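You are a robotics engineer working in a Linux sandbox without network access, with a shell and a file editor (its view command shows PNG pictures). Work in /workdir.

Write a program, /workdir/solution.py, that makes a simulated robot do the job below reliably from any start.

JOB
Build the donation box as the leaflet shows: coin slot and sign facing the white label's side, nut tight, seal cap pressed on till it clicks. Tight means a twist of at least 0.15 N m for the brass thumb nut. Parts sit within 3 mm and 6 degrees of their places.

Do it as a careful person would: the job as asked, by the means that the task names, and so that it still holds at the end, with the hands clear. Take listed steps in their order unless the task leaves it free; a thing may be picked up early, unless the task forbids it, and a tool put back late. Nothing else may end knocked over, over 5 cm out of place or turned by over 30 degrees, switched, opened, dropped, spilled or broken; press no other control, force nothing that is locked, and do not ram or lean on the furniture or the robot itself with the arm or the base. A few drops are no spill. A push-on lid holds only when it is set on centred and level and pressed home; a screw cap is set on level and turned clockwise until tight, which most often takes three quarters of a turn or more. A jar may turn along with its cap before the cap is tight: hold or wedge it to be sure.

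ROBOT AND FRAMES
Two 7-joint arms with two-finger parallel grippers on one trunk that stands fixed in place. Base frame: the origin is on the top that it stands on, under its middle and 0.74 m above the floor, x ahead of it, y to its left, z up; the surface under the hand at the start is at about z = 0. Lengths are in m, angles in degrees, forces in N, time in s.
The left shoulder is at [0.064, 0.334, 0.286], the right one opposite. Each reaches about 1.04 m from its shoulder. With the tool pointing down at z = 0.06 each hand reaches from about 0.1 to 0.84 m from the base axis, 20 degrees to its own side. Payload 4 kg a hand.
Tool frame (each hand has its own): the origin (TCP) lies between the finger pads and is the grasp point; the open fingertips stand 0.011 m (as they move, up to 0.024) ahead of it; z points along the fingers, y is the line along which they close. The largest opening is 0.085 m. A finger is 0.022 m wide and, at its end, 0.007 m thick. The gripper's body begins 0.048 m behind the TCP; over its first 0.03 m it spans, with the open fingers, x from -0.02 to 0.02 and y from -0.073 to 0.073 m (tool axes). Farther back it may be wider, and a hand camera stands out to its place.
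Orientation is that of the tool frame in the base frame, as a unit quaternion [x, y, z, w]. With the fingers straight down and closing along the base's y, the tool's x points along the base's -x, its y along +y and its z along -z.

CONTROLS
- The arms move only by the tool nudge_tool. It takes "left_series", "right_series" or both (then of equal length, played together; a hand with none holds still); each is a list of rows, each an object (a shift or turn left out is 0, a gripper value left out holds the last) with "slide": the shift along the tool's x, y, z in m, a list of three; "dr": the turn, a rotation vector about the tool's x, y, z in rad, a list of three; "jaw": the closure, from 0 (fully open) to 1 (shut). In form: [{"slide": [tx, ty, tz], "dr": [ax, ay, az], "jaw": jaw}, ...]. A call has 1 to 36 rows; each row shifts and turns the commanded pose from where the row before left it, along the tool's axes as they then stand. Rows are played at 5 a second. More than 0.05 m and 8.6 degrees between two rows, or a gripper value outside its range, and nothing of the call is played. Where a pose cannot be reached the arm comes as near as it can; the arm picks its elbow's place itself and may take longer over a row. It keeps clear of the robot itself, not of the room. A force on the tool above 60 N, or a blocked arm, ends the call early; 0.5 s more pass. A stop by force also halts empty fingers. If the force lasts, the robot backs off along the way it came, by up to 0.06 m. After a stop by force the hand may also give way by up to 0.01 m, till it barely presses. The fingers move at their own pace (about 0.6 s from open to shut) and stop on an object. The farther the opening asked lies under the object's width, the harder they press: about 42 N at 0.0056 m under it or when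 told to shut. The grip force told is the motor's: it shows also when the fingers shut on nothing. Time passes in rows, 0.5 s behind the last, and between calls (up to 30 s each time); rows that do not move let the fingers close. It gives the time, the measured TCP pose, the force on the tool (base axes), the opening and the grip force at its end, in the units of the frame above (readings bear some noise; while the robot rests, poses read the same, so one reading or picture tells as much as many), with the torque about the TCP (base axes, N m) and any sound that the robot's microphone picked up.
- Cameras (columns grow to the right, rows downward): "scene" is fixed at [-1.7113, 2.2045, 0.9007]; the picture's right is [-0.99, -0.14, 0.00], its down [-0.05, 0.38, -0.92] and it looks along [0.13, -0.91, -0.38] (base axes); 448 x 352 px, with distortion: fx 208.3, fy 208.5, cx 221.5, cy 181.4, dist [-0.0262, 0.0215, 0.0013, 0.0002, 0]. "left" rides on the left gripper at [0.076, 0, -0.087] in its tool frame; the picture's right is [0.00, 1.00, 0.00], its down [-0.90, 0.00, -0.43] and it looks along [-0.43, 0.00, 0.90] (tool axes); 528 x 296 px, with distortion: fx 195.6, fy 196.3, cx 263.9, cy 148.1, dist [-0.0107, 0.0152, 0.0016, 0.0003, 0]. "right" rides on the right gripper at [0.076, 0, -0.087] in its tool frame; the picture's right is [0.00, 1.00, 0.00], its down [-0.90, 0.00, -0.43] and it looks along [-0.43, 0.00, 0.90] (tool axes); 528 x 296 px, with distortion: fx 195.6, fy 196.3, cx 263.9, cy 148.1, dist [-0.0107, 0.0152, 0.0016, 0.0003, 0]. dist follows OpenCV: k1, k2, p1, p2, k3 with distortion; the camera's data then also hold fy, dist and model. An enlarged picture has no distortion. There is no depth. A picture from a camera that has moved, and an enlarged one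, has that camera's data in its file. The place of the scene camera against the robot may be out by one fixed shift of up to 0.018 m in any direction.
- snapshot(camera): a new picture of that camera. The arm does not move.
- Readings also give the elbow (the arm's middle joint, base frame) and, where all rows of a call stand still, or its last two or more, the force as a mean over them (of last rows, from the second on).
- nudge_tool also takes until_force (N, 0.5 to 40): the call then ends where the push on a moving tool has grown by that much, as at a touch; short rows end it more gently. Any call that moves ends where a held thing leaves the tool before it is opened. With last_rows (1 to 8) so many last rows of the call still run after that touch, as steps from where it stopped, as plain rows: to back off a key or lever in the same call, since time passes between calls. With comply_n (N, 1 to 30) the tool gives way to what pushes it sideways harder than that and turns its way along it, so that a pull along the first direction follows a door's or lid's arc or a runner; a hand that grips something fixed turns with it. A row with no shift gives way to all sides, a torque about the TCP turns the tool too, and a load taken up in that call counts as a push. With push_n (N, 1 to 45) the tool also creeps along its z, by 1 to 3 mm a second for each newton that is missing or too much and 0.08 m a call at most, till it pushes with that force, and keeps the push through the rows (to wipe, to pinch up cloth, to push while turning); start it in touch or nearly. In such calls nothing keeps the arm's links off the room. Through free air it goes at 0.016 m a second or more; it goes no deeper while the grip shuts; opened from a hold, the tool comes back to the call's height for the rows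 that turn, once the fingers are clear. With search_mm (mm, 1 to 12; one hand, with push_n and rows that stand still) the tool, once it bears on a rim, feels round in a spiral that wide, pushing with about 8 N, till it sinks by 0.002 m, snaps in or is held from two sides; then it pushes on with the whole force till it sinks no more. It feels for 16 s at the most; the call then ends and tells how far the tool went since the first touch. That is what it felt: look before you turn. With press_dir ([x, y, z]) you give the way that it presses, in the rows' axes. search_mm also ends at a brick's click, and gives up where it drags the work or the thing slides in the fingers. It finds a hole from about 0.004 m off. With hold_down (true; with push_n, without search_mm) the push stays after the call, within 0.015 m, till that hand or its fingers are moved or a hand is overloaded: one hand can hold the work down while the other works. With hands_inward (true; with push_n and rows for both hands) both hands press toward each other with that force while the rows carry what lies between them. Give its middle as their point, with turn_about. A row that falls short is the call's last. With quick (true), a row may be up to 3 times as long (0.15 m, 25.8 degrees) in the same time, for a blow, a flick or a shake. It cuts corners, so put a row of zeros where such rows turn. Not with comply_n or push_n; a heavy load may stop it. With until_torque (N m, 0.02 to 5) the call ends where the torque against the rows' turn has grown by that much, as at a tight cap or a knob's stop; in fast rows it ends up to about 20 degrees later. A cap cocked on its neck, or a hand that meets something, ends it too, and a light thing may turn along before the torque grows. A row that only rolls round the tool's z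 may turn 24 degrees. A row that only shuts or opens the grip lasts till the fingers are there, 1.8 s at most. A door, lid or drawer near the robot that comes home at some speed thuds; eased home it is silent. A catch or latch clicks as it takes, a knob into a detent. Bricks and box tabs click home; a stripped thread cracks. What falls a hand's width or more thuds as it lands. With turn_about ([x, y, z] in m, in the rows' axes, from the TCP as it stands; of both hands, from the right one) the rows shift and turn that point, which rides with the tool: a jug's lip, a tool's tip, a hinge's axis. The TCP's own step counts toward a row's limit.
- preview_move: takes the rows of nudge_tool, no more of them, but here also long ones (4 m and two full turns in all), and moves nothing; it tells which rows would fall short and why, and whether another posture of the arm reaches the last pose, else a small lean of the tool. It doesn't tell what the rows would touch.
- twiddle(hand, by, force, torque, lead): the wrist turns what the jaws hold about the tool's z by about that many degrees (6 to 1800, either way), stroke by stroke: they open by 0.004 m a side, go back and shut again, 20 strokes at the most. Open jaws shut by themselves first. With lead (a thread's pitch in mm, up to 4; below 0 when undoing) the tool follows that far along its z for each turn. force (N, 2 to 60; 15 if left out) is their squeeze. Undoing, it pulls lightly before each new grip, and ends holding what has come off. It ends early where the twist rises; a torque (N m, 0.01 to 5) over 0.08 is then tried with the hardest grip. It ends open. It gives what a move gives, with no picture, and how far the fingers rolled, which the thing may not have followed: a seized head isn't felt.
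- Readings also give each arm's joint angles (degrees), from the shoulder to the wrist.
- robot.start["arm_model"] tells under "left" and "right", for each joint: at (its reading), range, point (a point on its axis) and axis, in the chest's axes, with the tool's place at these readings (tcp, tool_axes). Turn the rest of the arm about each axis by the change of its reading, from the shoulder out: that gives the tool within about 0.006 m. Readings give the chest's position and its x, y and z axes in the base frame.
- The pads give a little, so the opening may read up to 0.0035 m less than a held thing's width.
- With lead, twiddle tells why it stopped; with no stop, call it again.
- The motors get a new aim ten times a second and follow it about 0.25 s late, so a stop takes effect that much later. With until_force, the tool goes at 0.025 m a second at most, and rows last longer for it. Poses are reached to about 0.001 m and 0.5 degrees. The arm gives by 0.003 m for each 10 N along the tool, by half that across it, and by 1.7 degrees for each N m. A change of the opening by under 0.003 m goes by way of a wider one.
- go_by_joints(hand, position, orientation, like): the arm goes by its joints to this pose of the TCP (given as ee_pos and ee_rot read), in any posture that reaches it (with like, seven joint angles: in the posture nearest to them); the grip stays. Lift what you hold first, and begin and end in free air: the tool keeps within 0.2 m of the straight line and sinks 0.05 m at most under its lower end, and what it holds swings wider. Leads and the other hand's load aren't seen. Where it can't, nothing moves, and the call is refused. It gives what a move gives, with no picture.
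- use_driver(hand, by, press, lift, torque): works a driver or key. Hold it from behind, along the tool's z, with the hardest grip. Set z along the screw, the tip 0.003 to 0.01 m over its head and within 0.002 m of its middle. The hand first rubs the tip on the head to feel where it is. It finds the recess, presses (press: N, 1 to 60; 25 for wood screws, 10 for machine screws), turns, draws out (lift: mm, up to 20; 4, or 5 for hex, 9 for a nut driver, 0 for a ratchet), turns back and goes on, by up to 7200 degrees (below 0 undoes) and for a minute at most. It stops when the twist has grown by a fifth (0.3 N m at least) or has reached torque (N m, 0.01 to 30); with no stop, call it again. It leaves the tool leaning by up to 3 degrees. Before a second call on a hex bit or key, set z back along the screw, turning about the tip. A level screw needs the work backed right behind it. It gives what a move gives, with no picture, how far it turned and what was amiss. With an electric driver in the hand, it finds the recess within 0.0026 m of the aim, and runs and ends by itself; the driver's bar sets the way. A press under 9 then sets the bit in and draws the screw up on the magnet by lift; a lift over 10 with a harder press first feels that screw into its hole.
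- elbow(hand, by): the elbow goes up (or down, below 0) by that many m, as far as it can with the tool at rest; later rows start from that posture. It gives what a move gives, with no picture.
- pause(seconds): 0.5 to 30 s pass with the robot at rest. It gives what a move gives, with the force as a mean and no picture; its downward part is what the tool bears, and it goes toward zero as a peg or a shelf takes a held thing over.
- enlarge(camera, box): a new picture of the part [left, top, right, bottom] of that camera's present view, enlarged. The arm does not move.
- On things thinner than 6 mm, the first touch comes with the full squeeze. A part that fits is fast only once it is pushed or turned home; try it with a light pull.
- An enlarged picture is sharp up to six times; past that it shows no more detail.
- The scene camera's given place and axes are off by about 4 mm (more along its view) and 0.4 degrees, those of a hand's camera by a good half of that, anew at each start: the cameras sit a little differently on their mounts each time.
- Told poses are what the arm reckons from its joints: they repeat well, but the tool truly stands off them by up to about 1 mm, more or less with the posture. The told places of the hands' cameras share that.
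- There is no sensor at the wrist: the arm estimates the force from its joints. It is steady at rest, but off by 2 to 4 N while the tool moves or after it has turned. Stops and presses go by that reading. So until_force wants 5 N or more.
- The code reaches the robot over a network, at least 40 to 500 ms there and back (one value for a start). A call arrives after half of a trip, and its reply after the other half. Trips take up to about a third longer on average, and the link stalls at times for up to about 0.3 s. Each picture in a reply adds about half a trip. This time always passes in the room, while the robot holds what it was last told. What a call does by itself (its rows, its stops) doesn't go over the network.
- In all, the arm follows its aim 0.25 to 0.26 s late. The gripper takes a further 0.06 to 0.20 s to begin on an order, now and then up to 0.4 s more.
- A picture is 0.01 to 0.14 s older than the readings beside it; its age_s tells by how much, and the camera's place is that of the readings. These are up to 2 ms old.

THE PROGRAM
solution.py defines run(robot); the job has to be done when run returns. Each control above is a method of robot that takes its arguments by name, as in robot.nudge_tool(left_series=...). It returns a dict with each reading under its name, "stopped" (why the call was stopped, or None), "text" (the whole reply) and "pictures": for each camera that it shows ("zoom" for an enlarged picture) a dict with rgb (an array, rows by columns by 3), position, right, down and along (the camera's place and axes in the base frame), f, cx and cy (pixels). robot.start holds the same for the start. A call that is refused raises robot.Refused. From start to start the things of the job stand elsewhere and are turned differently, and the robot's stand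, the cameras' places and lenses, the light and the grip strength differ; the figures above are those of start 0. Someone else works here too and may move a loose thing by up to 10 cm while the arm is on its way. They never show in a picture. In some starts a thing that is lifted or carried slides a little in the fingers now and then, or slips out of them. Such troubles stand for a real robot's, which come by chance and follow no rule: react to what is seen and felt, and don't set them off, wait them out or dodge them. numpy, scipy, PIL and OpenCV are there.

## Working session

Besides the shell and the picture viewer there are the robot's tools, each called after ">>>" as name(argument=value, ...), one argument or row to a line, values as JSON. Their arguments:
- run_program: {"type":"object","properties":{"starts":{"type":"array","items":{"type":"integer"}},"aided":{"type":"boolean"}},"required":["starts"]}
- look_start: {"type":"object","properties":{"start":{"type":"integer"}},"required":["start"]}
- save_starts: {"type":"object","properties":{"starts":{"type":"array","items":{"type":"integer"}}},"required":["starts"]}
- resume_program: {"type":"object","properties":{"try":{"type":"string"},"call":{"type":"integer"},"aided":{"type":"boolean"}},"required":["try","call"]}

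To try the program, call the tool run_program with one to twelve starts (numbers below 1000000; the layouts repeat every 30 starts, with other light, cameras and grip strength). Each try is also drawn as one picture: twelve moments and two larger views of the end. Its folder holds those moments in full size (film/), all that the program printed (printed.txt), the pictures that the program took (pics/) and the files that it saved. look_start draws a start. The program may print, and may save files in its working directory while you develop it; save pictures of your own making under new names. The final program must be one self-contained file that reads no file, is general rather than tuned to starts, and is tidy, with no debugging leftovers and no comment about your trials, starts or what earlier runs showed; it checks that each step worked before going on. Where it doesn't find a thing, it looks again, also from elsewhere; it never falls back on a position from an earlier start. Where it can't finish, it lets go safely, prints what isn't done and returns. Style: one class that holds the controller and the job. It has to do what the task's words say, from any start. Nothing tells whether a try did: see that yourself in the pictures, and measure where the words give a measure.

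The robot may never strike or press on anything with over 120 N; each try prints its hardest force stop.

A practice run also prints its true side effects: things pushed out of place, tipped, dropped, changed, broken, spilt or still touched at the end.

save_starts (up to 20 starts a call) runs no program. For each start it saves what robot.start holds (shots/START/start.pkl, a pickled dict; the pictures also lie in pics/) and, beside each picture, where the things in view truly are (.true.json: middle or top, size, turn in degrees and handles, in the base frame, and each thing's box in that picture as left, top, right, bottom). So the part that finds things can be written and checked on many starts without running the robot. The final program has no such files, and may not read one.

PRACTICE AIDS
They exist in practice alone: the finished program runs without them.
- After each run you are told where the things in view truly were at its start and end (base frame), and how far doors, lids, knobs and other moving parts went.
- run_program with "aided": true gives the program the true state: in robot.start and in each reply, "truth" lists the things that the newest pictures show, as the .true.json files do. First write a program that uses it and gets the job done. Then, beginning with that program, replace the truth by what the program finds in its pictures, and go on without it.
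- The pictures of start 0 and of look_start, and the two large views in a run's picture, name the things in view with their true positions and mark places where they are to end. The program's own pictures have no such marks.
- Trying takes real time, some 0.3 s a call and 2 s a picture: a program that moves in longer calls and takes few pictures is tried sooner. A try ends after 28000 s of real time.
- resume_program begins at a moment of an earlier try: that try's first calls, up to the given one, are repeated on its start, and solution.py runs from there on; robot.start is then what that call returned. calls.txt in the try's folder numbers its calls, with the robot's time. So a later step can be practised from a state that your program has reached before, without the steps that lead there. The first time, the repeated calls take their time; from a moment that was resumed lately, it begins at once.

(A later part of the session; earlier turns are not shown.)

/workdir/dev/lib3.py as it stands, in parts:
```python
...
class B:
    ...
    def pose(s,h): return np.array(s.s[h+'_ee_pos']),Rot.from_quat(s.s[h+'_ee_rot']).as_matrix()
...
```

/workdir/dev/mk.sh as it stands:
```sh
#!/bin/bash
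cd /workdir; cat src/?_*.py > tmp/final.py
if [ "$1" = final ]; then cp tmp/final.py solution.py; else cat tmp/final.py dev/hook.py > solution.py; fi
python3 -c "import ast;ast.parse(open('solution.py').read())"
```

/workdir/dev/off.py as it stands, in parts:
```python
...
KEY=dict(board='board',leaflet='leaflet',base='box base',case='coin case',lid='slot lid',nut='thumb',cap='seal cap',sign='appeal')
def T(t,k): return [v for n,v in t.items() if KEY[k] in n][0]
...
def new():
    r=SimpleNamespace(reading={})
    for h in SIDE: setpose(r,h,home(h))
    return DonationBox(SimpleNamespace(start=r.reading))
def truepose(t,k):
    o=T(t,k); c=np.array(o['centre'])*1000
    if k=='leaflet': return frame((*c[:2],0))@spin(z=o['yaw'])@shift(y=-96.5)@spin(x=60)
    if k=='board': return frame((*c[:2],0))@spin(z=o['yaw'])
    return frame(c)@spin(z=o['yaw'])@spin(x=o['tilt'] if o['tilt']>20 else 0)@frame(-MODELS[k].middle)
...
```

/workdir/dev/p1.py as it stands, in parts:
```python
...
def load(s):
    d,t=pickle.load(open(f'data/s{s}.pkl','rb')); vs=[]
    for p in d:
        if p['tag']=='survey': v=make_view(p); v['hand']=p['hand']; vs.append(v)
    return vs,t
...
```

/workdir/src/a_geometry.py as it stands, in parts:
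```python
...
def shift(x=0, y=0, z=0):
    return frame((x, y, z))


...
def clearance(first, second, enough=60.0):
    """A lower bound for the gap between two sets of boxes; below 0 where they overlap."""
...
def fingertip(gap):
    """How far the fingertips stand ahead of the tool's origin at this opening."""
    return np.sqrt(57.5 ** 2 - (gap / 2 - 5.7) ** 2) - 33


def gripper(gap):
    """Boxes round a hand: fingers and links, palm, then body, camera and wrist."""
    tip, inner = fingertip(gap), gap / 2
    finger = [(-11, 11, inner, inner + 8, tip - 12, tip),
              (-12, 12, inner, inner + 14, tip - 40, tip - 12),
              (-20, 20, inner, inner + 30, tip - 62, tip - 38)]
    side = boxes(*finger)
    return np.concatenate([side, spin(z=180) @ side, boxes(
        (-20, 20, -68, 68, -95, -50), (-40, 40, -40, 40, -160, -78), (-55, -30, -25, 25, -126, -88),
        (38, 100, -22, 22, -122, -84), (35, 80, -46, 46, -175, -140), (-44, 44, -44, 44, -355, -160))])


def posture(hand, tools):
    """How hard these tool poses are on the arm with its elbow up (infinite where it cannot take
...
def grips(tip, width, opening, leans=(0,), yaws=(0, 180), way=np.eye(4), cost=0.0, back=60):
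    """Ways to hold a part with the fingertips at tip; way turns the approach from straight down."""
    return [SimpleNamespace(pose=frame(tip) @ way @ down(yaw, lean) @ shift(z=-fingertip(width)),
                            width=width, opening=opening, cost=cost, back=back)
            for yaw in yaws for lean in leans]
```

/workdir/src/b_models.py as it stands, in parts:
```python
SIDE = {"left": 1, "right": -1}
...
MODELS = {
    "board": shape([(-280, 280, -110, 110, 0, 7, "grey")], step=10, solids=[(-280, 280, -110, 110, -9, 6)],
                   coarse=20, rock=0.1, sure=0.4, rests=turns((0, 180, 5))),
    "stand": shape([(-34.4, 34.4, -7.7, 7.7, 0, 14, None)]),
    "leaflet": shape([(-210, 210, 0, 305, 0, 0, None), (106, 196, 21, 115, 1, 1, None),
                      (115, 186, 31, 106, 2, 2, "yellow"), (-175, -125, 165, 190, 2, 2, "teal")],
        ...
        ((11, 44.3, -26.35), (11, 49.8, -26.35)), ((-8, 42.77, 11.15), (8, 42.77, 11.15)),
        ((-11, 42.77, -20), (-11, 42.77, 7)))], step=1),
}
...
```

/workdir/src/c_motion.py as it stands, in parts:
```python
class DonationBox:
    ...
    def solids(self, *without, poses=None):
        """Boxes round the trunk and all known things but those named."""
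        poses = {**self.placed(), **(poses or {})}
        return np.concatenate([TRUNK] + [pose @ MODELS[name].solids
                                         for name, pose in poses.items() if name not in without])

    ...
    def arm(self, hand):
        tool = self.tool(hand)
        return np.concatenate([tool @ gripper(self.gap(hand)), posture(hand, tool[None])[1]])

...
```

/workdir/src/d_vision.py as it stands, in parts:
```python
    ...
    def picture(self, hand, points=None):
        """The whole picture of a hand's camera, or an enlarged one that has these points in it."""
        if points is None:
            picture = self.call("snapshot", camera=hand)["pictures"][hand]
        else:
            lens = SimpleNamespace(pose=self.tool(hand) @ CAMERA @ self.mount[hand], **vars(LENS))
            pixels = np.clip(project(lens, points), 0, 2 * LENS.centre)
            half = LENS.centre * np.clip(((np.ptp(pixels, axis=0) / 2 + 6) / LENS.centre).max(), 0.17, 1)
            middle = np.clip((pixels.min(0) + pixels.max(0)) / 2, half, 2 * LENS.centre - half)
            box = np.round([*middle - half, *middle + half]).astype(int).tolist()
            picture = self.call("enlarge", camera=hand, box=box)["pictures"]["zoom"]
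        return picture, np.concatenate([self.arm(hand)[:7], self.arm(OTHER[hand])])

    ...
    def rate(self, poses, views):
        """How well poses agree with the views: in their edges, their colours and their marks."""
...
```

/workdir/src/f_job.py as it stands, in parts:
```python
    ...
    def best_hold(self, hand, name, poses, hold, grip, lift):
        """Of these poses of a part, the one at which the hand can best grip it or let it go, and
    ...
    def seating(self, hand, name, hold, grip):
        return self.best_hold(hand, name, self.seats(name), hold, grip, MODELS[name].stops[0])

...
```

```bash
cd /workdir; cat dev/hook.py dev/off.py dev/o3.py dev/mont.py
```

```text
# ---- development hook
import pickle, time, traceback, functools
_LOG=open('log.txt','w'); _T={}; _N=[0]; _D=[0]
_KEY=dict(board='board',leaflet='leaflet',base='box base',case='coin case',lid='slot lid',nut='thumb',cap='seal cap',sign='appeal')
def _log(self,*a): print(f"{self.reading.get('clock',0):6.1f} #{_N[0]:<3d}"+' '*_D[0],*a,file=_LOG,flush=True)
def _r(x,n=1): return np.round(np.asarray(x,float),n).tolist()
def _err(name,pose):
    o=[v for n,v in _T.items() if _KEY.get(name,'?') in n]
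    c=apply(pose,[MODELS[name].middle])[0]; tilt=np.degrees(np.arccos(np.clip(pose[2,2],-1,1))); yaw=np.degrees(np.arctan2(pose[1,0],pose[0,0]))
    if not o: return f"at{_r(c)} y{yaw:.1f} t{tilt:.1f}"
    o=o[0]; per=dict(board=180,case=90,nut=1,cap=1).get(name,360)
    return f"at{_r(c,0)} t{tilt:.1f} ERR{_r(c-np.array(o['centre'])*1000)} y{(yaw-o['yaw']+per/2)%per-per/2:.1f} t{tilt-o['tilt']:.1f}"
def _wrap(name,after=None,nest=True):
    f=getattr(DonationBox,name)
    @functools.wraps(f)
    def g(self,*a,**k):
        if after is None: _log(self,'>',name,*[x for x in a if isinstance(x,(str,int,float))])
        _D[0]+=nest
        try: r=f(self,*a,**k)
        except (RuntimeError,LookupError) as e:
            if not hasattr(e,'seen'): e.seen=1; _log(self,'!!',name,e)
            raise
        finally: _D[0]-=nest
        if after: after(self,r,*a,**k)
        return r
    setattr(DonationBox,name,g)
def _call(self,r,name,**k):
    _N[0]+=1
    for t in r.get('truth',[]): _T[t['name']]=t
    if name in('snapshot','enlarge'): return
    if name=='preview_move':
        if 'short' in r['text']: _log(self,'preview',r['text'][:200])
        return
    h=k.get('hand') or ('left' if 'left_series' in k else 'right'); rows=k.get(h+'_series',[])
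    extra=[l for l in r['text'].split('\n') if not l.startswith(('left_','right_','chest','clock','left joints','right joints','truth'))]
    opt={a:b for a,b in k.items() if a in('until_force','search_mm','by')}
    if rows and 'jaw' in rows[0]: _log(self,'. jaw',h[0],round(self.gap(h),1),*extra); return
    _log(self,'.',name[:5],h[0],len(rows),opt or '',_r(self.tool(h)[:3,3]),'F',_r(r[h+'_wrist_force'],0),'j',[int(x) for x in r[h+'_joint angles']],*[e[:170] for e in extra])
def _rate(self,r,poses,views):
    r.txt=f"e{r.edges:.2f} c{r.colours:.2f} m{r.marks:.2f} s{r.shown:.1f} ={r.score:.2f}"+('' if r.good else ' BAD')
    if not _D[1:]: n=list(poses)[0]; _log(self,'rate','+'.join(poses),r.txt,_err(n,poses[n]))
_search=DonationBox.search
def _s(self,name,views,places,orient,count=6):
    _D.append(1); t=time.process_time()
    try: r=_search(self,name,views,places,orient,count)
    finally: _D.pop()
    _log(self,'search',name,len(views),len(orient),r[0].txt,_err(name,r[0].pose),'|',*[f"{x.score:.2f}({max(deviation(MODELS[name],x.pose,r[0].pose)):.0f})" for x in r[1:]],f"{time.process_time()-t:.0f}s"); return r
DonationBox.search=_s
def _pic(self,r,hand,points=None):
    if not SAVE: return
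    pickle.dump(dict(picture=r[0],screens=r[1],hand=hand,mount=self.mount[hand],white=self.white[hand],placed=self.placed(),truth=dict(_T),tool=self.tool(hand),loose=dict(self.loose),built=dict(self.built),held=self.held,reading={k:v for k,v in self.reading.items() if k!='pictures'}),open(f'v{_N[0]:03d}.pkl','wb'))
SAVE=True
_wrap('call',_call,False); _wrap('rate',_rate,False); _wrap('picture',_pic,False)
for _n in 'survey examine locate pick close_in hand_over put_down line_up insert accept add tighten place_base press_cap regain release finish'.split(): _wrap(_n)
_wrap('take_vantage',lambda self,r,*a:_log(self,'vantage',r,_r((self.tool(r)@CAMERA)[:3,3],0)))
_wrap('approach',lambda self,r,hand,pose,grip:_log(self,'approach',hand,r,'lean',_r(angle((pose@grip.pose)[:3,2],(0,0,-1)),0),'grip',_r(grip.pose[:3,3],0),_r(grip.pose[:3,2],2)))
_wrap('find_in_hand',lambda self,r,*a:_log(self,'in hand',_r((self.held.grip.pose@self.held.pose)[:3,3]),_r(turn_of(self.held.grip.pose@self.held.pose))))
_wrap('lower',lambda self,r,*a:_log(self,'height',_r(self.height_over_seat())))
_run=run
def run(robot):
    try: _run(robot)
    except Exception: print(traceback.format_exc()[-700:]); traceback.print_exc(file=_LOG)
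    for n,v in _T.items():
        if any(k in n for k in list(_KEY.values())[2:]): print('TRUE',n,v['centre'],v['yaw'],v['tilt'],v['foot_top_z'],file=_LOG,flush=True)
import os; os.environ['OMP_NUM_THREADS']=os.environ['OPENBLAS_NUM_THREADS']='1'
import pickle,time,sys,glob
src=''.join(open(f).read() for f in sorted(glob.glob('/workdir/src/?_*.py'))); open('/workdir/tmp/final.py','w').write(src)
exec(compile(src,'/workdir/tmp/final.py','exec'))
cv2.setNumThreads(1); np.set_printoptions(suppress=True,precision=2,linewidth=150)
KEY=dict(board='board',leaflet='leaflet',base='box base',case='coin case',lid='slot lid',nut='thumb',cap='seal cap',sign='appeal')
def T(t,k): return [v for n,v in t.items() if KEY[k] in n][0]
def setpose(J,h,M,gap=85):
    J.reading[h+'_ee_pos']=M[:3,3]/1000; J.reading[h+'_ee_rot']=Rotation.from_matrix(M[:3,:3]).as_quat(); J.reading[h+'_finger_gap']=gap/1000
def home(h): return shift(360,380*SIDE[h],420)@down(90*SIDE[h])
def new():
    r=SimpleNamespace(reading={})
    for h in SIDE: setpose(r,h,home(h))
    return DonationBox(SimpleNamespace(start=r.reading))
def truepose(t,k):
    o=T(t,k); c=np.array(o['centre'])*1000
    if k=='leaflet': return frame((*c[:2],0))@spin(z=o['yaw'])@shift(y=-96.5)@spin(x=60)
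    if k=='board': return frame((*c[:2],0))@spin(z=o['yaw'])
    return frame(c)@spin(z=o['yaw'])@spin(x=o['tilt'] if o['tilt']>20 else 0)@frame(-MODELS[k].middle)
def draw(J,v,poses,s=1,im=None,col=(0,0,255)):
    if im is None: im=cv2.resize(v.rgb.clip(0,255).astype(np.uint8)[...,::-1],None,fx=s,fy=s,interpolation=cv2.INTER_CUBIC)
    for a in ((J.edge_samples(poses,v)[1]+0.5)*s-0.5): cv2.circle(im,tuple(np.round(a*16).astype(int)),10,col,-1,cv2.LINE_AA,4)
    return im
def err(k,pose,t):
    o=T(t,k); m=MODELS[k]; c=apply(pose,[m.middle])[0]
    yaw=np.degrees(np.arctan2(pose[1,0],pose[0,0])); per=dict(board=180,case=90,nut=1,cap=1).get(k,360)
    tilt=np.degrees(np.arccos(np.clip(pose[2,2],-1,1)))
    return np.round(c-np.array(o['centre'])*1000,1),round((yaw-o['yaw']+per/2)%per-per/2,1),round(tilt-o['tilt'],1)
def loadv(f,J=None):
    d=pickle.load(open(f,'rb')); J=J or new(); J.mount[d['hand']]=d['mount']; J.white[d['hand']]=d['white']; J.loose,J.built,J.held,J.reading=d['loose'],d['built'],d['held'],d['reading']
    return J,J.view(d['hand'],d['picture'],d['screens']),d
exec(open('dev/off.py').read())
for s in map(int,sys.argv[1:]):
    t=pickle.load(open(f'data/s{s}.pkl','rb'))[1]; J=new(); t0=time.time()
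    J.loose={k:truepose(t,k) for k in KEY}; J.loose['stand']=J.loose['sign']; out=f'{s}:'
    if not J.workable(J.loose['base']):
        h,p,g=next(J.plan_pick('base')); fp=J.free_places('base',frame(turn=turn_of(J.loose['base']))); out+=f' move {h[0]} to {fp[0][:2,3].round() if fp else None}'
        if fp: J.loose['base']=fp[0]
    for k in ORDER:
        o=next(J.plan_pick(k),None)
        if o is None: out+=f' | {k} NONE'
        else:
            h,p,g=o; c,seat=J.seating(h,k,g.pose,g); ln=lambda M:int(round(angle(M[:3,2],(0,0,-1))))
            setpose(J,h,home(h),g.opening); J.aim[h]=home(h); r1=J.route(h,p@g.pose@shift(z=-g.back)); 
            out+=f" | {k} {h[0]}{MODELS[k].grips.index(g) if 0 else [x is g for x in MODELS[k].grips].index(True)} {ln(p@g.pose)} c{J.best_hold(h,k,p[None],g.pose,g,50)[0]:.1f}/{c:.1f} r{len(r1) if r1 is not None else 'NO'}"
            J.aim[h]=shift(z=20)@p@g.pose; setpose(J,h,J.aim[h],g.width); del J.loose[k]; J.held=SimpleNamespace(hand=h,name=k,grip=g,pose=inv(g.pose))
            goal=seat@shift(z=MODELS[k].stops[0])@g.pose if seat is not None else J.plan_meeting(h,k,inv(g.pose),g)[0]
            r2=J.route(h,goal); out+=f"/{len(r2) if r2 is not None else 'NO'}"+('' if seat is not None else f' meet{goal[:3,3]} {ln(goal)}')
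            J.held=None; setpose(J,h,home(h))
        J.loose.pop(k,None); J.built[k]=inv(J.loose['base'])@J.seats(k)[0]@shift(z=-7*(k=='nut'))
    print(out,f'{time.time()-t0:.0f}s',flush=True)
import sys,cv2,numpy as np,os
# usage: mont.py out cols scale rot files...
out,cols,sc,rot=sys.argv[1],int(sys.argv[2]),float(sys.argv[3]),int(sys.argv[4]); fs=sys.argv[5:]
ims=[]
for f in fs:
    a=cv2.imread(f)
    if rot: a=a[::-1,::-1].copy()
    a=cv2.resize(a,None,fx=sc,fy=sc,interpolation=cv2.INTER_CUBIC if sc>=1 else cv2.INTER_AREA)
    lab='/'.join(f.split('/')[1:2]+f.split('/')[-1:]) if f.count('/')>1 else os.path.basename(f)
    cv2.putText(a,lab,(3,12),0,0.42,(0,0,0),3); cv2.putText(a,lab,(3,12),0,0.42,(0,255,255),1); ims.append(a)
H=max(a.shape[0] for a in ims);W=max(a.shape[1] for a in ims)
ims=[np.pad(a,((0,H-a.shape[0]),(0,W-a.shape[1]),(0,0))) for a in ims]
while len(ims)%cols: ims.append(np.zeros_like(ims[0]))
cv2.imwrite(out,np.vstack([np.hstack(ims[i:i+cols]) for i in range(0,len(ims),cols)]))
```

```bash
cd /workdir; cat > tmp/q1.py <<'E'
exec(open('dev/off.py').read())
m=MODELS['case']
for g in m.grips:
    G=g.pose@gripper(g.opening)
    print(g.pose[:3,3],g.pose[:3,2],[round(clearance(b[None],m.solids),1) for b in G])
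print(fingertip(30),fingertip(0),fingertip(85))
E
python3 tmp/q1.py; ls runs | tail -5; ls pics | head
```

```text
[-12.17 -39.1  108.08] [ 0.5  -0.   -0.87] [13.6, 13.6, 13.6, 13.6, 9.1, 1.1, 34.2, 60.0, 60.0, 60.0, 60.0, 60.0]
[ 12.17 -39.1  108.08] [-0.5   0.   -0.87] [13.6, 9.1, 1.1, 13.6, 13.6, 13.6, 34.2, 60.0, 60.0, 60.0, 60.0, 60.0]
[ -6.3  -39.1  110.51] [ 0.26 -0.   -0.97] [13.6, 13.6, 13.6, 13.6, 13.6, 10.5, 43.6, 60.0, 60.0, 60.0, 60.0, 60.0]
[  6.3  -39.1  110.51] [-0.26 -0.   -0.97] [13.6, 13.6, 13.6, 13.6, 13.6, 10.5, 43.6, 60.0, 60.0, 60.0, 60.0, 60.0]
[ 12.17 -39.1  108.08] [-0.5  -0.   -0.87] [13.6, 13.6, 13.6, 13.6, 9.1, 1.1, 34.2, 60.0, 60.0, 60.0, 60.0, 60.0]
[  6.3  -39.1  110.51] [-0.26  0.   -0.97] [13.6, 13.6, 10.5, 13.6, 13.6, 13.6, 43.6, 60.0, 60.0, 60.0, 60.0, 60.0]
[ -6.3  -39.1  110.51] [ 0.26  0.   -0.97] [13.6, 13.6, 10.5, 13.6, 13.6, 13.6, 43.6, 60.0, 60.0, 60.0, 60.0, 60.0]
[-12.17 -39.1  108.08] [ 0.5   0.   -0.87] [13.6, 9.1, 1.1, 13.6, 13.6, 13.6, 34.2, 60.0, 60.0, 60.0, 60.0, 60.0]
[-33.94 -39.1  107.96] [ 0.82 -0.   -0.57] [13.6, 13.6, 13.6, 7.1, -11.5, 7.7, 43.5, 60.0, 60.0, 60.0, 60.0, 60.0]
[-31.21 -39.1  111.21] [ 0.71 -0.   -0.71] [13.6, 13.6, 13.6, 7.0, -6.6, 8.5, 44.3, 60.0, 60.0, 60.0, 60.0, 60.0]
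[  3.21 -39.1  111.21] [-0.71 -0.   -0.71] [13.6, 13.6, 13.6, 13.6, 13.6, 5.2, 24.5, 52.5, 60.0, 58.5, 60.0, 60.0]
[  5.94 -39.1  107.96] [-0.82 -0.   -0.57] [13.6, 13.6, 13.6, 13.6, 11.6, -3.5, 20.5, 48.5, 60.0, 56.0, 60.0, 60.0]
[  5.94 -39.1  107.96] [-0.82  0.   -0.57] [13.6, 11.6, -3.5, 13.6, 13.6, 13.6, 20.5, 48.5, 58.5, 60.0, 60.0, 60.0]
[  3.21 -39.1  111.21] [-0.71  0.   -0.71] [13.6, 13.6, 5.2, 13.6, 13.6, 13.6, 24.5, 52.5, 60.0, 60.0, 60.0, 60.0]
[-31.21 -39.1  111.21] [ 0.71  0.   -0.71] [7.0, -6.6, 8.5, 13.6, 13.6, 13.6, 44.3, 60.0, 60.0, 60.0, 60.0, 60.0]
[-33.94 -39.1  107.96] [ 0.82 -0.   -0.57] [7.1, -11.5, 7.7, 13.6, 13.6, 13.6, 43.5, 60.0, 60.0, 60.0, 60.0, 60.0]
[ -5.94 -39.1  107.96] [ 0.82 -0.   -0.57] [13.6, 13.6, 13.6, 13.6, 11.6, -3.5, 20.5, 48.5, 58.5, 60.0, 60.0, 60.0]
[ -3.21 -39.1  111.21] [ 0.71 -0.   -0.71] [13.6, 13.6, 13.6, 13.6, 13.6, 5.2, 24.5, 52.5, 60.0, 60.0, 60.0, 60.0]
[ 31.21 -39.1  111.21] [-0.71 -0.   -0.71] [13.6, 13.6, 13.6, 7.0, -6.6, 8.5, 44.3, 60.0, 60.0, 60.0, 60.0, 60.0]
[ 33.94 -39.1  107.96] [-0.82 -0.   -0.57] [13.6, 13.6, 13.6, 7.1, -11.5, 7.7, 43.5, 60.0, 60.0, 60.0, 60.0, 60.0]
[ 33.94 -39.1  107.96] [-0.82  0.   -0.57] [7.1, -11.5, 7.7, 13.6, 13.6, 13.6, 43.5, 60.0, 60.0, 60.0, 60.0, 60.0]
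[ 31.21 -39.1  111.21] [-0.71  0.   -0.71] [7.0, -6.6, 8.5, 13.6, 13.6, 13.6, 44.3, 60.0, 60.0, 60.0, 60.0, 60.0]
[ -3.21 -39.1  111.21] [ 0.71  0.   -0.71] [13.6, 13.6, 5.2, 13.6, 13.6, 13.6, 24.5, 52.5, 60.0, 58.5, 60.0, 60.0]
[ -5.94 -39.1  107.96] [ 0.82 -0.   -0.57] [13.6, 11.6, -3.5, 13.6, 13.6, 13.6, 20.5, 48.5, 60.0, 56.0, 60.0, 60.0]
23.74292907490765 24.216780755299403 11.181557238286658
022_start26
022_start27
022_start28
022_start29
023_start5
```

```bash
cd /workdir; cat > tmp/q1.py <<'E'
exec(open('dev/off.py').read())
t=pickle.load(open(f'data/s3.pkl','rb'))[1]; J=new()
J.loose={k:truepose(t,k) for k in KEY}; J.loose['stand']=J.loose['sign']
print(T(t,'case')); print(J.loose['case'])
m=MODELS['case']; g=m.grips[0]
for hand in SIDE:
  for p in J.loose['case']@m.twins:
    tool=p@g.pose
    run=np.array([tool@shift(z=-g.back*s) for s in (0,.5,1)])
    op=(run[:,None]@gripper(g.opening))
    print(hand,posture(hand,run)[0],[round(clearance(o,p@m.solids),1) for o in op],clearance(op,J.solids('case','board')))
  print(J.best_hold(hand,'case',J.loose['case']@m.twins,g.pose,g,50)[0], J.seating(hand,'case',g.pose,g)[0])
E
python3 tmp/q1.py
```

```text
{'name': 'clear coin case', 'centre': [0.255, 0.092, 0.062], 'size': [0.081, 0.081, 0.11], 'yaw': -84.0, 'tilt': 0, 'foot_top_z': [0.007, 0.117]}
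[[  0.1    0.99   0.   255.  ]
 [ -0.99   0.1    0.    92.  ]
 [  0.     0.     1.     7.  ]
 [  0.     0.     0.     1.  ]]
left [inf inf inf] [1.1, 9.1, 24.0] 32.14001044555192
left [0.58 0.5  0.45] [1.1, 9.1, 24.0] -49.507429770171456
left [2.02 1.99 1.99] [1.1, 9.1, 24.0] 43.7753188196388
left [1.42 1.38 1.38] [1.1, 9.1, 24.0] 60.0
left [inf inf inf] [1.1, 9.1, 24.0] 16.97846680874704
left [inf inf inf] [1.1, 9.1, 24.0] 43.30207652244253
left [inf inf inf] [1.1, 9.1, 24.0] 26.29175376185583
left [inf inf inf] [1.1, 9.1, 24.0] 7.8450908188820705
1.9833921329744073 inf
right [3.12 3.18 3.35] [1.1, 9.1, 24.0] 32.14001044555192
right [0.24 0.23 0.22] [1.1, 9.1, 24.0] -49.507429770171456
right [0.13 0.12 0.12] [1.1, 9.1, 24.0] 43.7753188196388
right [0.8  0.9  1.04] [1.1, 9.1, 24.0] 60.0
right [inf inf inf] [1.1, 9.1, 24.0] 16.97846680874704
right [inf inf inf] [1.1, 9.1, 24.0] 43.30207652244253
right [inf inf inf] [1.1, 9.1, 24.0] 26.29175376185583
right [inf inf inf] [1.1, 9.1, 24.0] 7.8450908188820705
0.6928144195341845 inf
```

```bash
cd /workdir; python3 - <<'E'
import re
p='src/a_geometry.py'; s=open(p).read()
s=s.replace("""              (-20, 20, inner, inner + 30, tip - 62, tip - 38)]""","""              (-20, 20, inner, inner + 13, tip - 62, tip - 40),
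              (-14, 14, inner, inner + 30, tip - 62, tip - 38)]""")
open(p,'w').write(s)
p='src/d_vision.py'; s=open(p).read()
s=s.replace("self.arm(hand)[:7]","self.arm(hand)[:9]")
open(p,'w').write(s)
E
(python3 dev/o3.py $(seq 0 14) > tmp/o3a.txt 2>&1 & python3 dev/o3.py $(seq 15 29) > tmp/o3b.txt 2>&1; wait); cat tmp/o3a.txt tmp/o3b.txt
```

```text
0: move l to [ 335. -135.] | case l0 30 c0.8/2.1 r19/22 | lid r0 0 c0.0/0.8 r13/18 | nut r0 0 c0.0/0.5 r27/20 | cap r0 0 c0.0/1.3 r24/19 | sign r0 0 c0.2/0.2 r11/27 1s
1: move r to [ 315. -120.] | case l1 30 c1.0/2.1 r30/22 | lid l1 0 c0.6/0.9 rNO/22 | nut r0 0 c0.5/0.5 r22/22 | cap r0 0 c0.0/1.3 r24/21 | sign r0 0 c0.4/0.2 r11/32 1s
2: | case r0 30 c0.6/2.2 r24/21 | lid l0 0 c0.0/1.3 r16/33 | nut l4 20 c0.9/1.4 r14/15 | cap l0 0 c0.7/1.3 r20/18 | sign l1 0 c0.1/0.3 r17/22 1s
3: | case r0 30 c0.7/2.9 r32/27 | lid l0 0 c0.1/0.8 r22/22 | nut r4 20 c0.8/1.4 r22/19 | cap l0 0 c0.0/1.3 r15/20 | sign l0 0 c0.4/0.2 r27/22 1s
4: | case r0 30 c0.6/2.1 r32/21 | lid r1 0 c1.3/0.8 r14/33 | nut r4 20 c2.5/1.4 r37/22 | cap l0 0 c0.6/1.3 r37/19 | sign r1 0 c0.1/0.3 r27/22 1s
5: | case r0 30 c0.7/2.4 r32/21 | lid l0 0 c0.4/0.8 r22/22 | nut r8 0 c0.0/inf r24/45 meet[460. 120. 170.] 88 | cap l0 0 c0.5/1.3 r38/19 | sign r1 0 c0.1/0.2 r27/22 4s
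6: | case r0 30 c0.8/2.6 r30/24 | lid l0 0 c0.1/0.8 r22/22 | nut l0 0 c0.5/0.6 rNO/NO | cap r0 0 c1.0/1.3 r25/27 | sign r1 0 c0.2/0.2 r27/22 1s
7: move l to [ 320. -118.] | case l1 30 c1.0/2.1 r30/22 | lid l1 0 c7.0/0.9 rNO/NO | nut r0 0 c0.0/0.5 r24/19 | cap l0 0 c0.0/1.4 rNO/NO | sign r0 0 c0.4/0.2 r11/33 1s
8: | case r0 30 c0.7/2.7 r31/24 | lid l0 0 c0.1/0.8 r22/22 | nut r0 0 c0.0/0.5 r21/20 | cap NONE | sign r1 0 c0.3/0.2 r27/22 1s
9: | case l1 30 c0.9/2.1 r30/22 | lid r1 0 c1.8/0.8 r25/20 | nut r0 0 c0.1/0.5 r26/21 | cap r0 0 c1.4/1.3 r17/16 | sign r1 0 c0.2/0.2 r27/22 1s
10: | case r0 30 c0.6/2.7 r32/21 | lid l0 0 c0.7/0.8 r22/28 | nut r4 20 c1.0/1.4 r22/19 | cap r3 25 c1.9/2.5 r23/28 | sign l0 0 c0.2/0.2 r27/22 1s
11: move l to [480.  30.] | case r1 30 c0.6/2.1 r20/22 | lid l3 20 c2.7/3.0 r41/35 | nut l7 20 c0.4/inf r21/28 meet[ 380. -120.  250.] 64 | cap r0 0 c0.0/1.5 r17/19 | sign l0 0 c0.3/0.3 r38/30 3s
12: move l to [480. -30.] | case l1 30 c0.6/2.1 r21/24 | lid r1 0 c0.0/0.9 r18/19 | nut l3 20 c0.9/1.3 r21/20 | cap l2 25 c1.0/2.4 r23/19 | sign r1 0 c0.0/0.3 r16/21 1s
13: | case r0 30 c0.6/2.1 r32/21 | lid l0 0 c0.2/0.8 r34/19 | nut r0 0 c0.1/0.6 r34/16 | cap l0 0 c0.0/1.3 r24/20 | sign r1 0 c0.1/0.3 r27/22 1s
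14: move l to [ 335. -135.] | case l0 30 c0.8/2.1 r19/22 | lid l0 0 c0.2/0.9 rNO/21 | nut r8 0 c0.0/inf r25/28 meet[380. 120. 170.] 80 | cap r2 2 c0.6/2.6 r33/28 | sign r1 0 c0.2/0.3 r27/25 3s
15: | case l0 30 c0.6/2.1 r27/19 | lid r1 0 c0.0/1.2 r27/19 | nut r0 0 c0.1/1.0 r20/18 | cap l0 0 c1.9/1.4 r26/22 | sign l1 0 c0.1/0.5 r17/22 1s
16: | case r0 30 c0.6/2.1 r20/21 | lid l1 0 c0.1/0.9 r16/18 | nut l7 20 c0.4/inf r20/36 meet[ 380. -120.  170.] 63 | cap r0 0 c0.1/1.8 r28/22 | sign l1 0 c0.1/0.5 r17/22 3s
17: | case l1 30 c1.0/2.2 r30/21 | lid NONE | nut r0 0 c0.0/0.5 r27/19 | cap NONE | sign r1 0 c0.4/0.2 r27/22 1s
18: | case l1 30 c0.8/2.1 r30/21 | lid l0 0 c0.3/0.8 r23/22 | nut r0 0 c0.1/0.5 r24/19 | cap r0 0 c0.0/1.3 r25/20 | sign r1 0 c0.2/0.2 r27/22 1s
19: move l to [ 330. -120.] | case l1 30 c1.0/2.1 r30/22 | lid l0 0 c0.6/1.6 r24/20 | nut r7 20 c0.3/inf r31/30 meet[460. 120. 250.] 68 | cap r0 0 c0.0/1.3 r26/18 | sign r0 0 c0.4/0.2 r11/32 3s
20: | case r0 30 c1.0/2.3 r41/26 | lid l0 0 c0.1/0.8 r21/22 | nut r0 0 c0.6/0.5 r23/25 | cap r0 0 c0.0/1.3 r27/18 | sign r1 0 c0.1/0.2 r27/22 1s
21: | case r0 30 c0.7/2.4 r32/21 | lid l0 0 c0.0/0.8 r28/17 | nut r0 0 c0.0/0.5 r25/18 | cap r0 0 c0.1/1.3 r21/19 | sign r1 0 c0.1/0.2 r27/22 1s
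22: | case r0 30 c0.7/2.4 r32/21 | lid l0 0 c0.1/0.8 r29/22 | nut r0 0 c0.0/0.5 r24/18 | cap r0 0 c0.1/1.3 r36/18 | sign r1 0 c0.1/0.2 r27/22 1s
23: move l to [350. -70.] | case l0 30 c0.9/2.1 r19/21 | lid l0 0 c0.3/1.0 r22/18 | nut r0 0 c0.1/0.5 r25/19 | cap r0 0 c0.4/1.3 r26/22 | sign r0 0 c0.2/0.2 r12/28 1s
24: | case l1 30 c0.9/2.3 r30/23 | lid l1 0 c0.8/0.8 r42/19 | nut r0 0 c0.0/0.5 r26/17 | cap NONE | sign r0 0 c0.2/0.2 r12/30 1s
25: | case r0 30 c0.7/2.5 r31/21 | lid l1 0 c0.1/1.6 r22/22 | nut r8 0 c0.1/inf r24/40 meet[460. 120. 170.] 81 | cap r0 0 c0.1/1.3 r23/18 | sign r1 0 c0.2/0.2 r27/22 3s
26: move l to [ 353. -105.] | case l0 30 c0.8/2.1 r19/28 | lid l0 0 c0.3/0.9 r23/17 | nut r0 0 c0.0/0.5 r26/19 | cap r1 0 c1.0/2.3 r23/20 | sign r0 0 c0.2/0.2 r11/23 1s
27: move l to [395.  30.] | case l0 30 c0.6/2.2 r19/23 | lid r1 0 c1.2/0.9 r18/18 | nut l0 0 c0.1/0.6 r17/18 | cap r0 0 c0.3/1.4 r25/22 | sign l1 0 c0.1/0.3 r17/21 1s
28: | case l1 30 c1.1/2.1 r42/25 | lid l1 0 c0.9/1.8 rNO/NO | nut r8 0 c0.0/inf r25/24 meet[380. 120. 170.] 79 | cap r1 0 c1.0/2.3 r21/19 | sign r1 0 c0.2/0.2 r27/22 3s
29: move r to [ 311. -156.] | case l1 30 c0.6/2.1 r24/22 | lid l1 0 c0.1/1.1 r32/30 | nut r0 0 c0.0/0.5 r18/20 | cap r0 0 c0.1/1.3 r15/23 | sign r1 0 c1.0/0.2 r16/26 1s
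```

```bash
cd /workdir; dev/mk.sh
```

```text
(no output)
```

>>> run_program(
  starts=[3,18,21],
  aided=true,
)

```text
start 3: the program ran to its end; ended at 27 s after 5 calls; force stops 0; side effects: none; picture: runs/024_start3/film.png
truly, at the start (base frame, m): donation box base middle [0.2, -0.04, 0.096], turned -90.0 degrees; clear coin case middle [0.255, 0.092, 0.062], turned -84.0 degrees; appeal sign middle [0.285, -0.24, 0.055], turned -90.0 degrees; red seal cap middle [0.361, 0.105, 0.009], turned 157.0 degrees; donation box leaflet middle [0.514, 0.216, 0.133], turned -87.0 degrees; sponge middle [0.71, -0.1, 0.076]; candlestick middle [0.81, -0.25, 0.138], turned 180.0 degrees; book middle [0.801, -0.423, 0.126], turned -87.0 degrees; book middle [0.796, -0.422, 0.102], turned -92.0 degrees; grey work board middle [0.235, -0.04, 0.011], turned -90.0 degrees; battery middle [0.788, -0.09, 0.085], turned -113.0 degrees; book middle [0.801, -0.424, 0.075], turned -90.0 degrees
truly, at the end (base frame, m): donation box base middle [0.2, -0.04, 0.096], turned -90.0 degrees; clear coin case middle [0.255, 0.092, 0.062], turned -84.0 degrees; coin slot lid middle [0.19, -0.175, 0.02], turned 0.0 degrees; appeal sign middle [0.285, -0.24, 0.055], turned -90.0 degrees; brass thumb nut middle [0.095, 0.16, 0.013], turned -173.0 degrees; red seal cap middle [0.361, 0.105, 0.009], turned 157.0 degrees; donation box leaflet middle [0.514, 0.216, 0.133], turned -87.0 degrees
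rate(hand)
    ~~~~~~~~~~~~~~^^^^^^
  File "solution.py", line 555, in calibrate
    if self.rate(fitted, [view]).edges > 0.25:
       ~~~~~~~~~^^^^^^^^^^^^^^^^
  File "solution.py", line 1380, in g
    try: r=f(self,*a,**k)
           ~^^^^^^^^^^^^^
  File "solution.py", line 826, in rate
    good = edges > min(MODELS[name].sure for name in poses) and colours > 0.55 and shown > 0.15
                   ~~~^^^^^^^^^^^^^^^^^^^^^^^^^^^^^^^^^^^^^
  File "solution.py", line 826, in <genexpr>
    good = edges > min(MODELS[name].sure for name in poses) and colours > 0.55 and shown > 0.15
                       ^^^^^^^^^^^^^^^^^
AttributeError: 'types.SimpleNamespace' object has no attribute 'sure'

start 18: the program ran to its end; ended at 27 s after 5 calls; force stops 0; side effects: none; picture: runs/024_start18/film.png
truly, at the start (base frame, m): donation box base middle [0.3, -0.09, 0.096], turned -90.0 degrees; clear coin case middle [0.355, 0.042, 0.062], turned -84.0 degrees; coin slot lid middle [0.201, -0.267, 0.017], turned -3.0 degrees; appeal sign middle [0.385, -0.29, 0.055], turned -90.0 degrees; donation box leaflet middle [0.619, 0.132, 0.133], turned -89.0 degrees; grey work board middle [0.335, -0.09, 0.011], turned -90.0 degrees
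truly, at the end (base frame, m): donation box base middle [0.3, -0.09, 0.096], turned -90.0 degrees; clear coin case middle [0.355, 0.042, 0.062], turned -84.0 degrees; coin slot lid middle [0.201, -0.267, 0.017], turned -3.0 degrees; appeal sign middle [0.385, -0.29, 0.055], turned -90.0 degrees; brass thumb nut middle [0.246, 0.169, 0.02], turned -148.0 degrees; red seal cap middle [0.171, 0.162, 0.009], turned 14.0 degrees
rate(hand)
    ~~~~~~~~~~~~~~^^^^^^
  File "solution.py", line 555, in calibrate
    if self.rate(fitted, [view]).edges > 0.25:
       ~~~~~~~~~^^^^^^^^^^^^^^^^
  File "solution.py", line 1380, in g
    try: r=f(self,*a,**k)
           ~^^^^^^^^^^^^^
  File "solution.py", line 826, in rate
    good = edges > min(MODELS[name].sure for name in poses) and colours > 0.55 and shown > 0.15
                   ~~~^^^^^^^^^^^^^^^^^^^^^^^^^^^^^^^^^^^^^
  File "solution.py", line 826, in <genexpr>
    good = edges > min(MODELS[name].sure for name in poses) and colours > 0.55 and shown > 0.15
                       ^^^^^^^^^^^^^^^^^
AttributeError: 'types.SimpleNamespace' object has no attribute 'sure'

start 21: the program ran to its end; ended at 28 s after 5 calls; force stops 0; side effects: none; picture: runs/024_start21/film.png
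truly, at the start (base frame, m): donation box base middle [0.3, -0.04, 0.096], turned -90.0 degrees; clear coin case middle [0.355, 0.092, 0.062], turned -84.0 degrees; coin slot lid middle [0.169, -0.047, 0.013], turned -88.0 degrees; appeal sign middle [0.385, -0.24, 0.055], turned -90.0 degrees; donation box leaflet middle [0.586, 0.154, 0.133], turned -91.0 degrees; grey work board middle [0.335, -0.04, 0.011], turned -90.0 degrees
truly, at the end (base frame, m): donation box base middle [0.3, -0.04, 0.096], turned -90.0 degrees; clear coin case middle [0.355, 0.092, 0.062], turned -84.0 degrees; coin slot lid middle [0.169, -0.047, 0.013], turned -88.0 degrees; appeal sign middle [0.385, -0.24, 0.055], turned -90.0 degrees; brass thumb nut middle [0.197, 0.107, 0.013], turned 35.0 degrees; red seal cap middle [0.212, 0.186, 0.009], turned 148.0 degrees
rate(hand)
    ~~~~~~~~~~~~~~^^^^^^
  File "solution.py", line 555, in calibrate
    if self.rate(fitted, [view]).edges > 0.25:
       ~~~~~~~~~^^^^^^^^^^^^^^^^
  File "solution.py", line 1380, in g
    try: r=f(self,*a,**k)
           ~^^^^^^^^^^^^^
  File "solution.py", line 826, in rate
    good = edges > min(MODELS[name].sure for name in poses) and colours > 0.55 and shown > 0.15
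                   ~~~^^^^^^^^^^^^^^^^^^^^^^^^^^^^^^^^^^^^^
  File "solution.py", line 826, in <genexpr>
    good = edges > min(MODELS[name].sure for name in poses) and colours > 0.55 and shown > 0.15
                       ^^^^^^^^^^^^^^^^^
AttributeError: 'types.SimpleNamespace' object has no attribute 'sure'
```

```bash
cd /workdir; python3 - <<'E'
p='src/b_models.py'; s=open(p).read()
s=s.replace("((-11, 42.77, -20), (-11, 42.77, 7)))], step=1),","((-11, 42.77, -20), (-11, 42.77, 7)))], step=1, sure=0.25),")
open(p,'w').write(s)
p='src/d_vision.py'; s=open(p).read()
s=s.replace("if self.rate(fitted, [view]).edges > 0.25:","if self.rate(fitted, [view]).good:")
open(p,'w').write(s)
E
dev/mk.sh; cat runs/024_start3/log.txt; ls runs/024_start3
```

```text
   1.0 #1   . nudge l 2  [444.1, 120.4, 381.6] F [-1.0, 1.0, -0.0] j [8, 19, -30, 72, 10, 90, 142]
   2.1 #2   . nudge r 2  [473.4, -267.3, 381.6] F [-1.0, -1.0, 1.0] j [-34, 30, -77, 74, 30, 96, 143]
  14.2 #3   . go_by r 0  [360.3, -380.0, 419.9] F [-4.0, 1.0, -0.0] j [-22, -1, -12, 86, 0, 94, -79]
  26.2 #4   . go_by l 0  [360.1, 380.0, 420.4] F [-4.0, -3.0, 0.0] j [-5, -1, 4, 87, 0, 94, -80]
Traceback (most recent call last):
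  File "solution.py", line 1422, in run
    try: _run(robot)
         ~~~~^^^^^^^
  File "solution.py", line 1359, in run
    DonationBox(robot).build()
    ~~~~~~~~~~~~~~~~~~~~~~~~^^
  File "solution.py", line 1332, in build
    self.begin()
    ~~~~~~~~~~^^
  File "solution.py", line 1236, in begin
    self.calibrate(hand)
    ~~~~~~~~~~~~~~^^^^^^
  File "solution.py", line 555, in calibrate
    if self.rate(fitted, [view]).edges > 0.25:
       ~~~~~~~~~^^^^^^^^^^^^^^^^
  File "solution.py", line 1380, in g
    try: r=f(self,*a,**k)
           ~^^^^^^^^^^^^^
  File "solution.py", line 826, in rate
    good = edges > min(MODELS[name].sure for name in poses) and colours > 0.55 and shown > 0.15
                   ~~~^^^^^^^^^^^^^^^^^^^^^^^^^^^^^^^^^^^^^
  File "solution.py", line 826, in <genexpr>
    good = edges > min(MODELS[name].sure for name in poses) and colours > 0.55 and shown > 0.15
                       ^^^^^^^^^^^^^^^^^
AttributeError: 'types.SimpleNamespace' object has no attribute 'sure'
TRUE donation box base [0.2, -0.04, 0.096] -90.0 0 [0.007, 0.185]
TRUE clear coin case [0.255, 0.092, 0.062] -84.0 0 [0.007, 0.117]
TRUE appeal sign [0.285, -0.24, 0.055] -90.0 0 [0.007, 0.103]
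TRUE red seal cap [0.361, 0.105, 0.009] 157.0 0 [0.0, 0.018]
TRUE coin slot lid [0.19, -0.175, 0.02] 0.0 0 [0.007, 0.033]
TRUE brass thumb nut [0.095, 0.16, 0.013] -173.0 0 [0.0, 0.026]
calls.txt
film
film.png
log.txt
pics
printed.txt
solution.py
v005.pkl
```

>>> run_program(
  starts=[21],
  aided=true,
)

```text
start 21: the program ran to its end; ended at 482 s after 227 calls; force stops 0; side effects: none; picture: runs/025_start21/film.png
truly, at the start (base frame, m): donation box base middle [0.3, -0.04, 0.096], turned -90.0 degrees; clear coin case middle [0.355, 0.092, 0.062], turned -84.0 degrees; coin slot lid middle [0.169, -0.047, 0.013], turned -88.0 degrees; appeal sign middle [0.385, -0.24, 0.055], turned -90.0 degrees; donation box leaflet middle [0.586, 0.154, 0.133], turned -91.0 degrees; grey work board middle [0.335, -0.04, 0.011], turned -90.0 degrees
truly, at the end (base frame, m): donation box base middle [0.3, -0.04, 0.096], turned -90.0 degrees; clear coin case middle [0.332, 0.079, 0.062], turned -84.0 degrees; coin slot lid middle [0.169, -0.047, 0.013], turned -88.0 degrees; appeal sign middle [0.385, -0.24, 0.055], turned -90.0 degrees; brass thumb nut middle [0.197, 0.107, 0.013], turned 35.0 degrees; red seal cap middle [0.212, 0.186, 0.009], turned 148.0 degrees
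Trying again: the case is not where it was.
Trying again: the case has left the fingers.
Stopping: the base is nowhere to be seen.
Not done: the case is not fitted; the lid is not fitted; the nut is not fitted; the nut is not tight; the cap is not fitted; the sign is not fitted.
```

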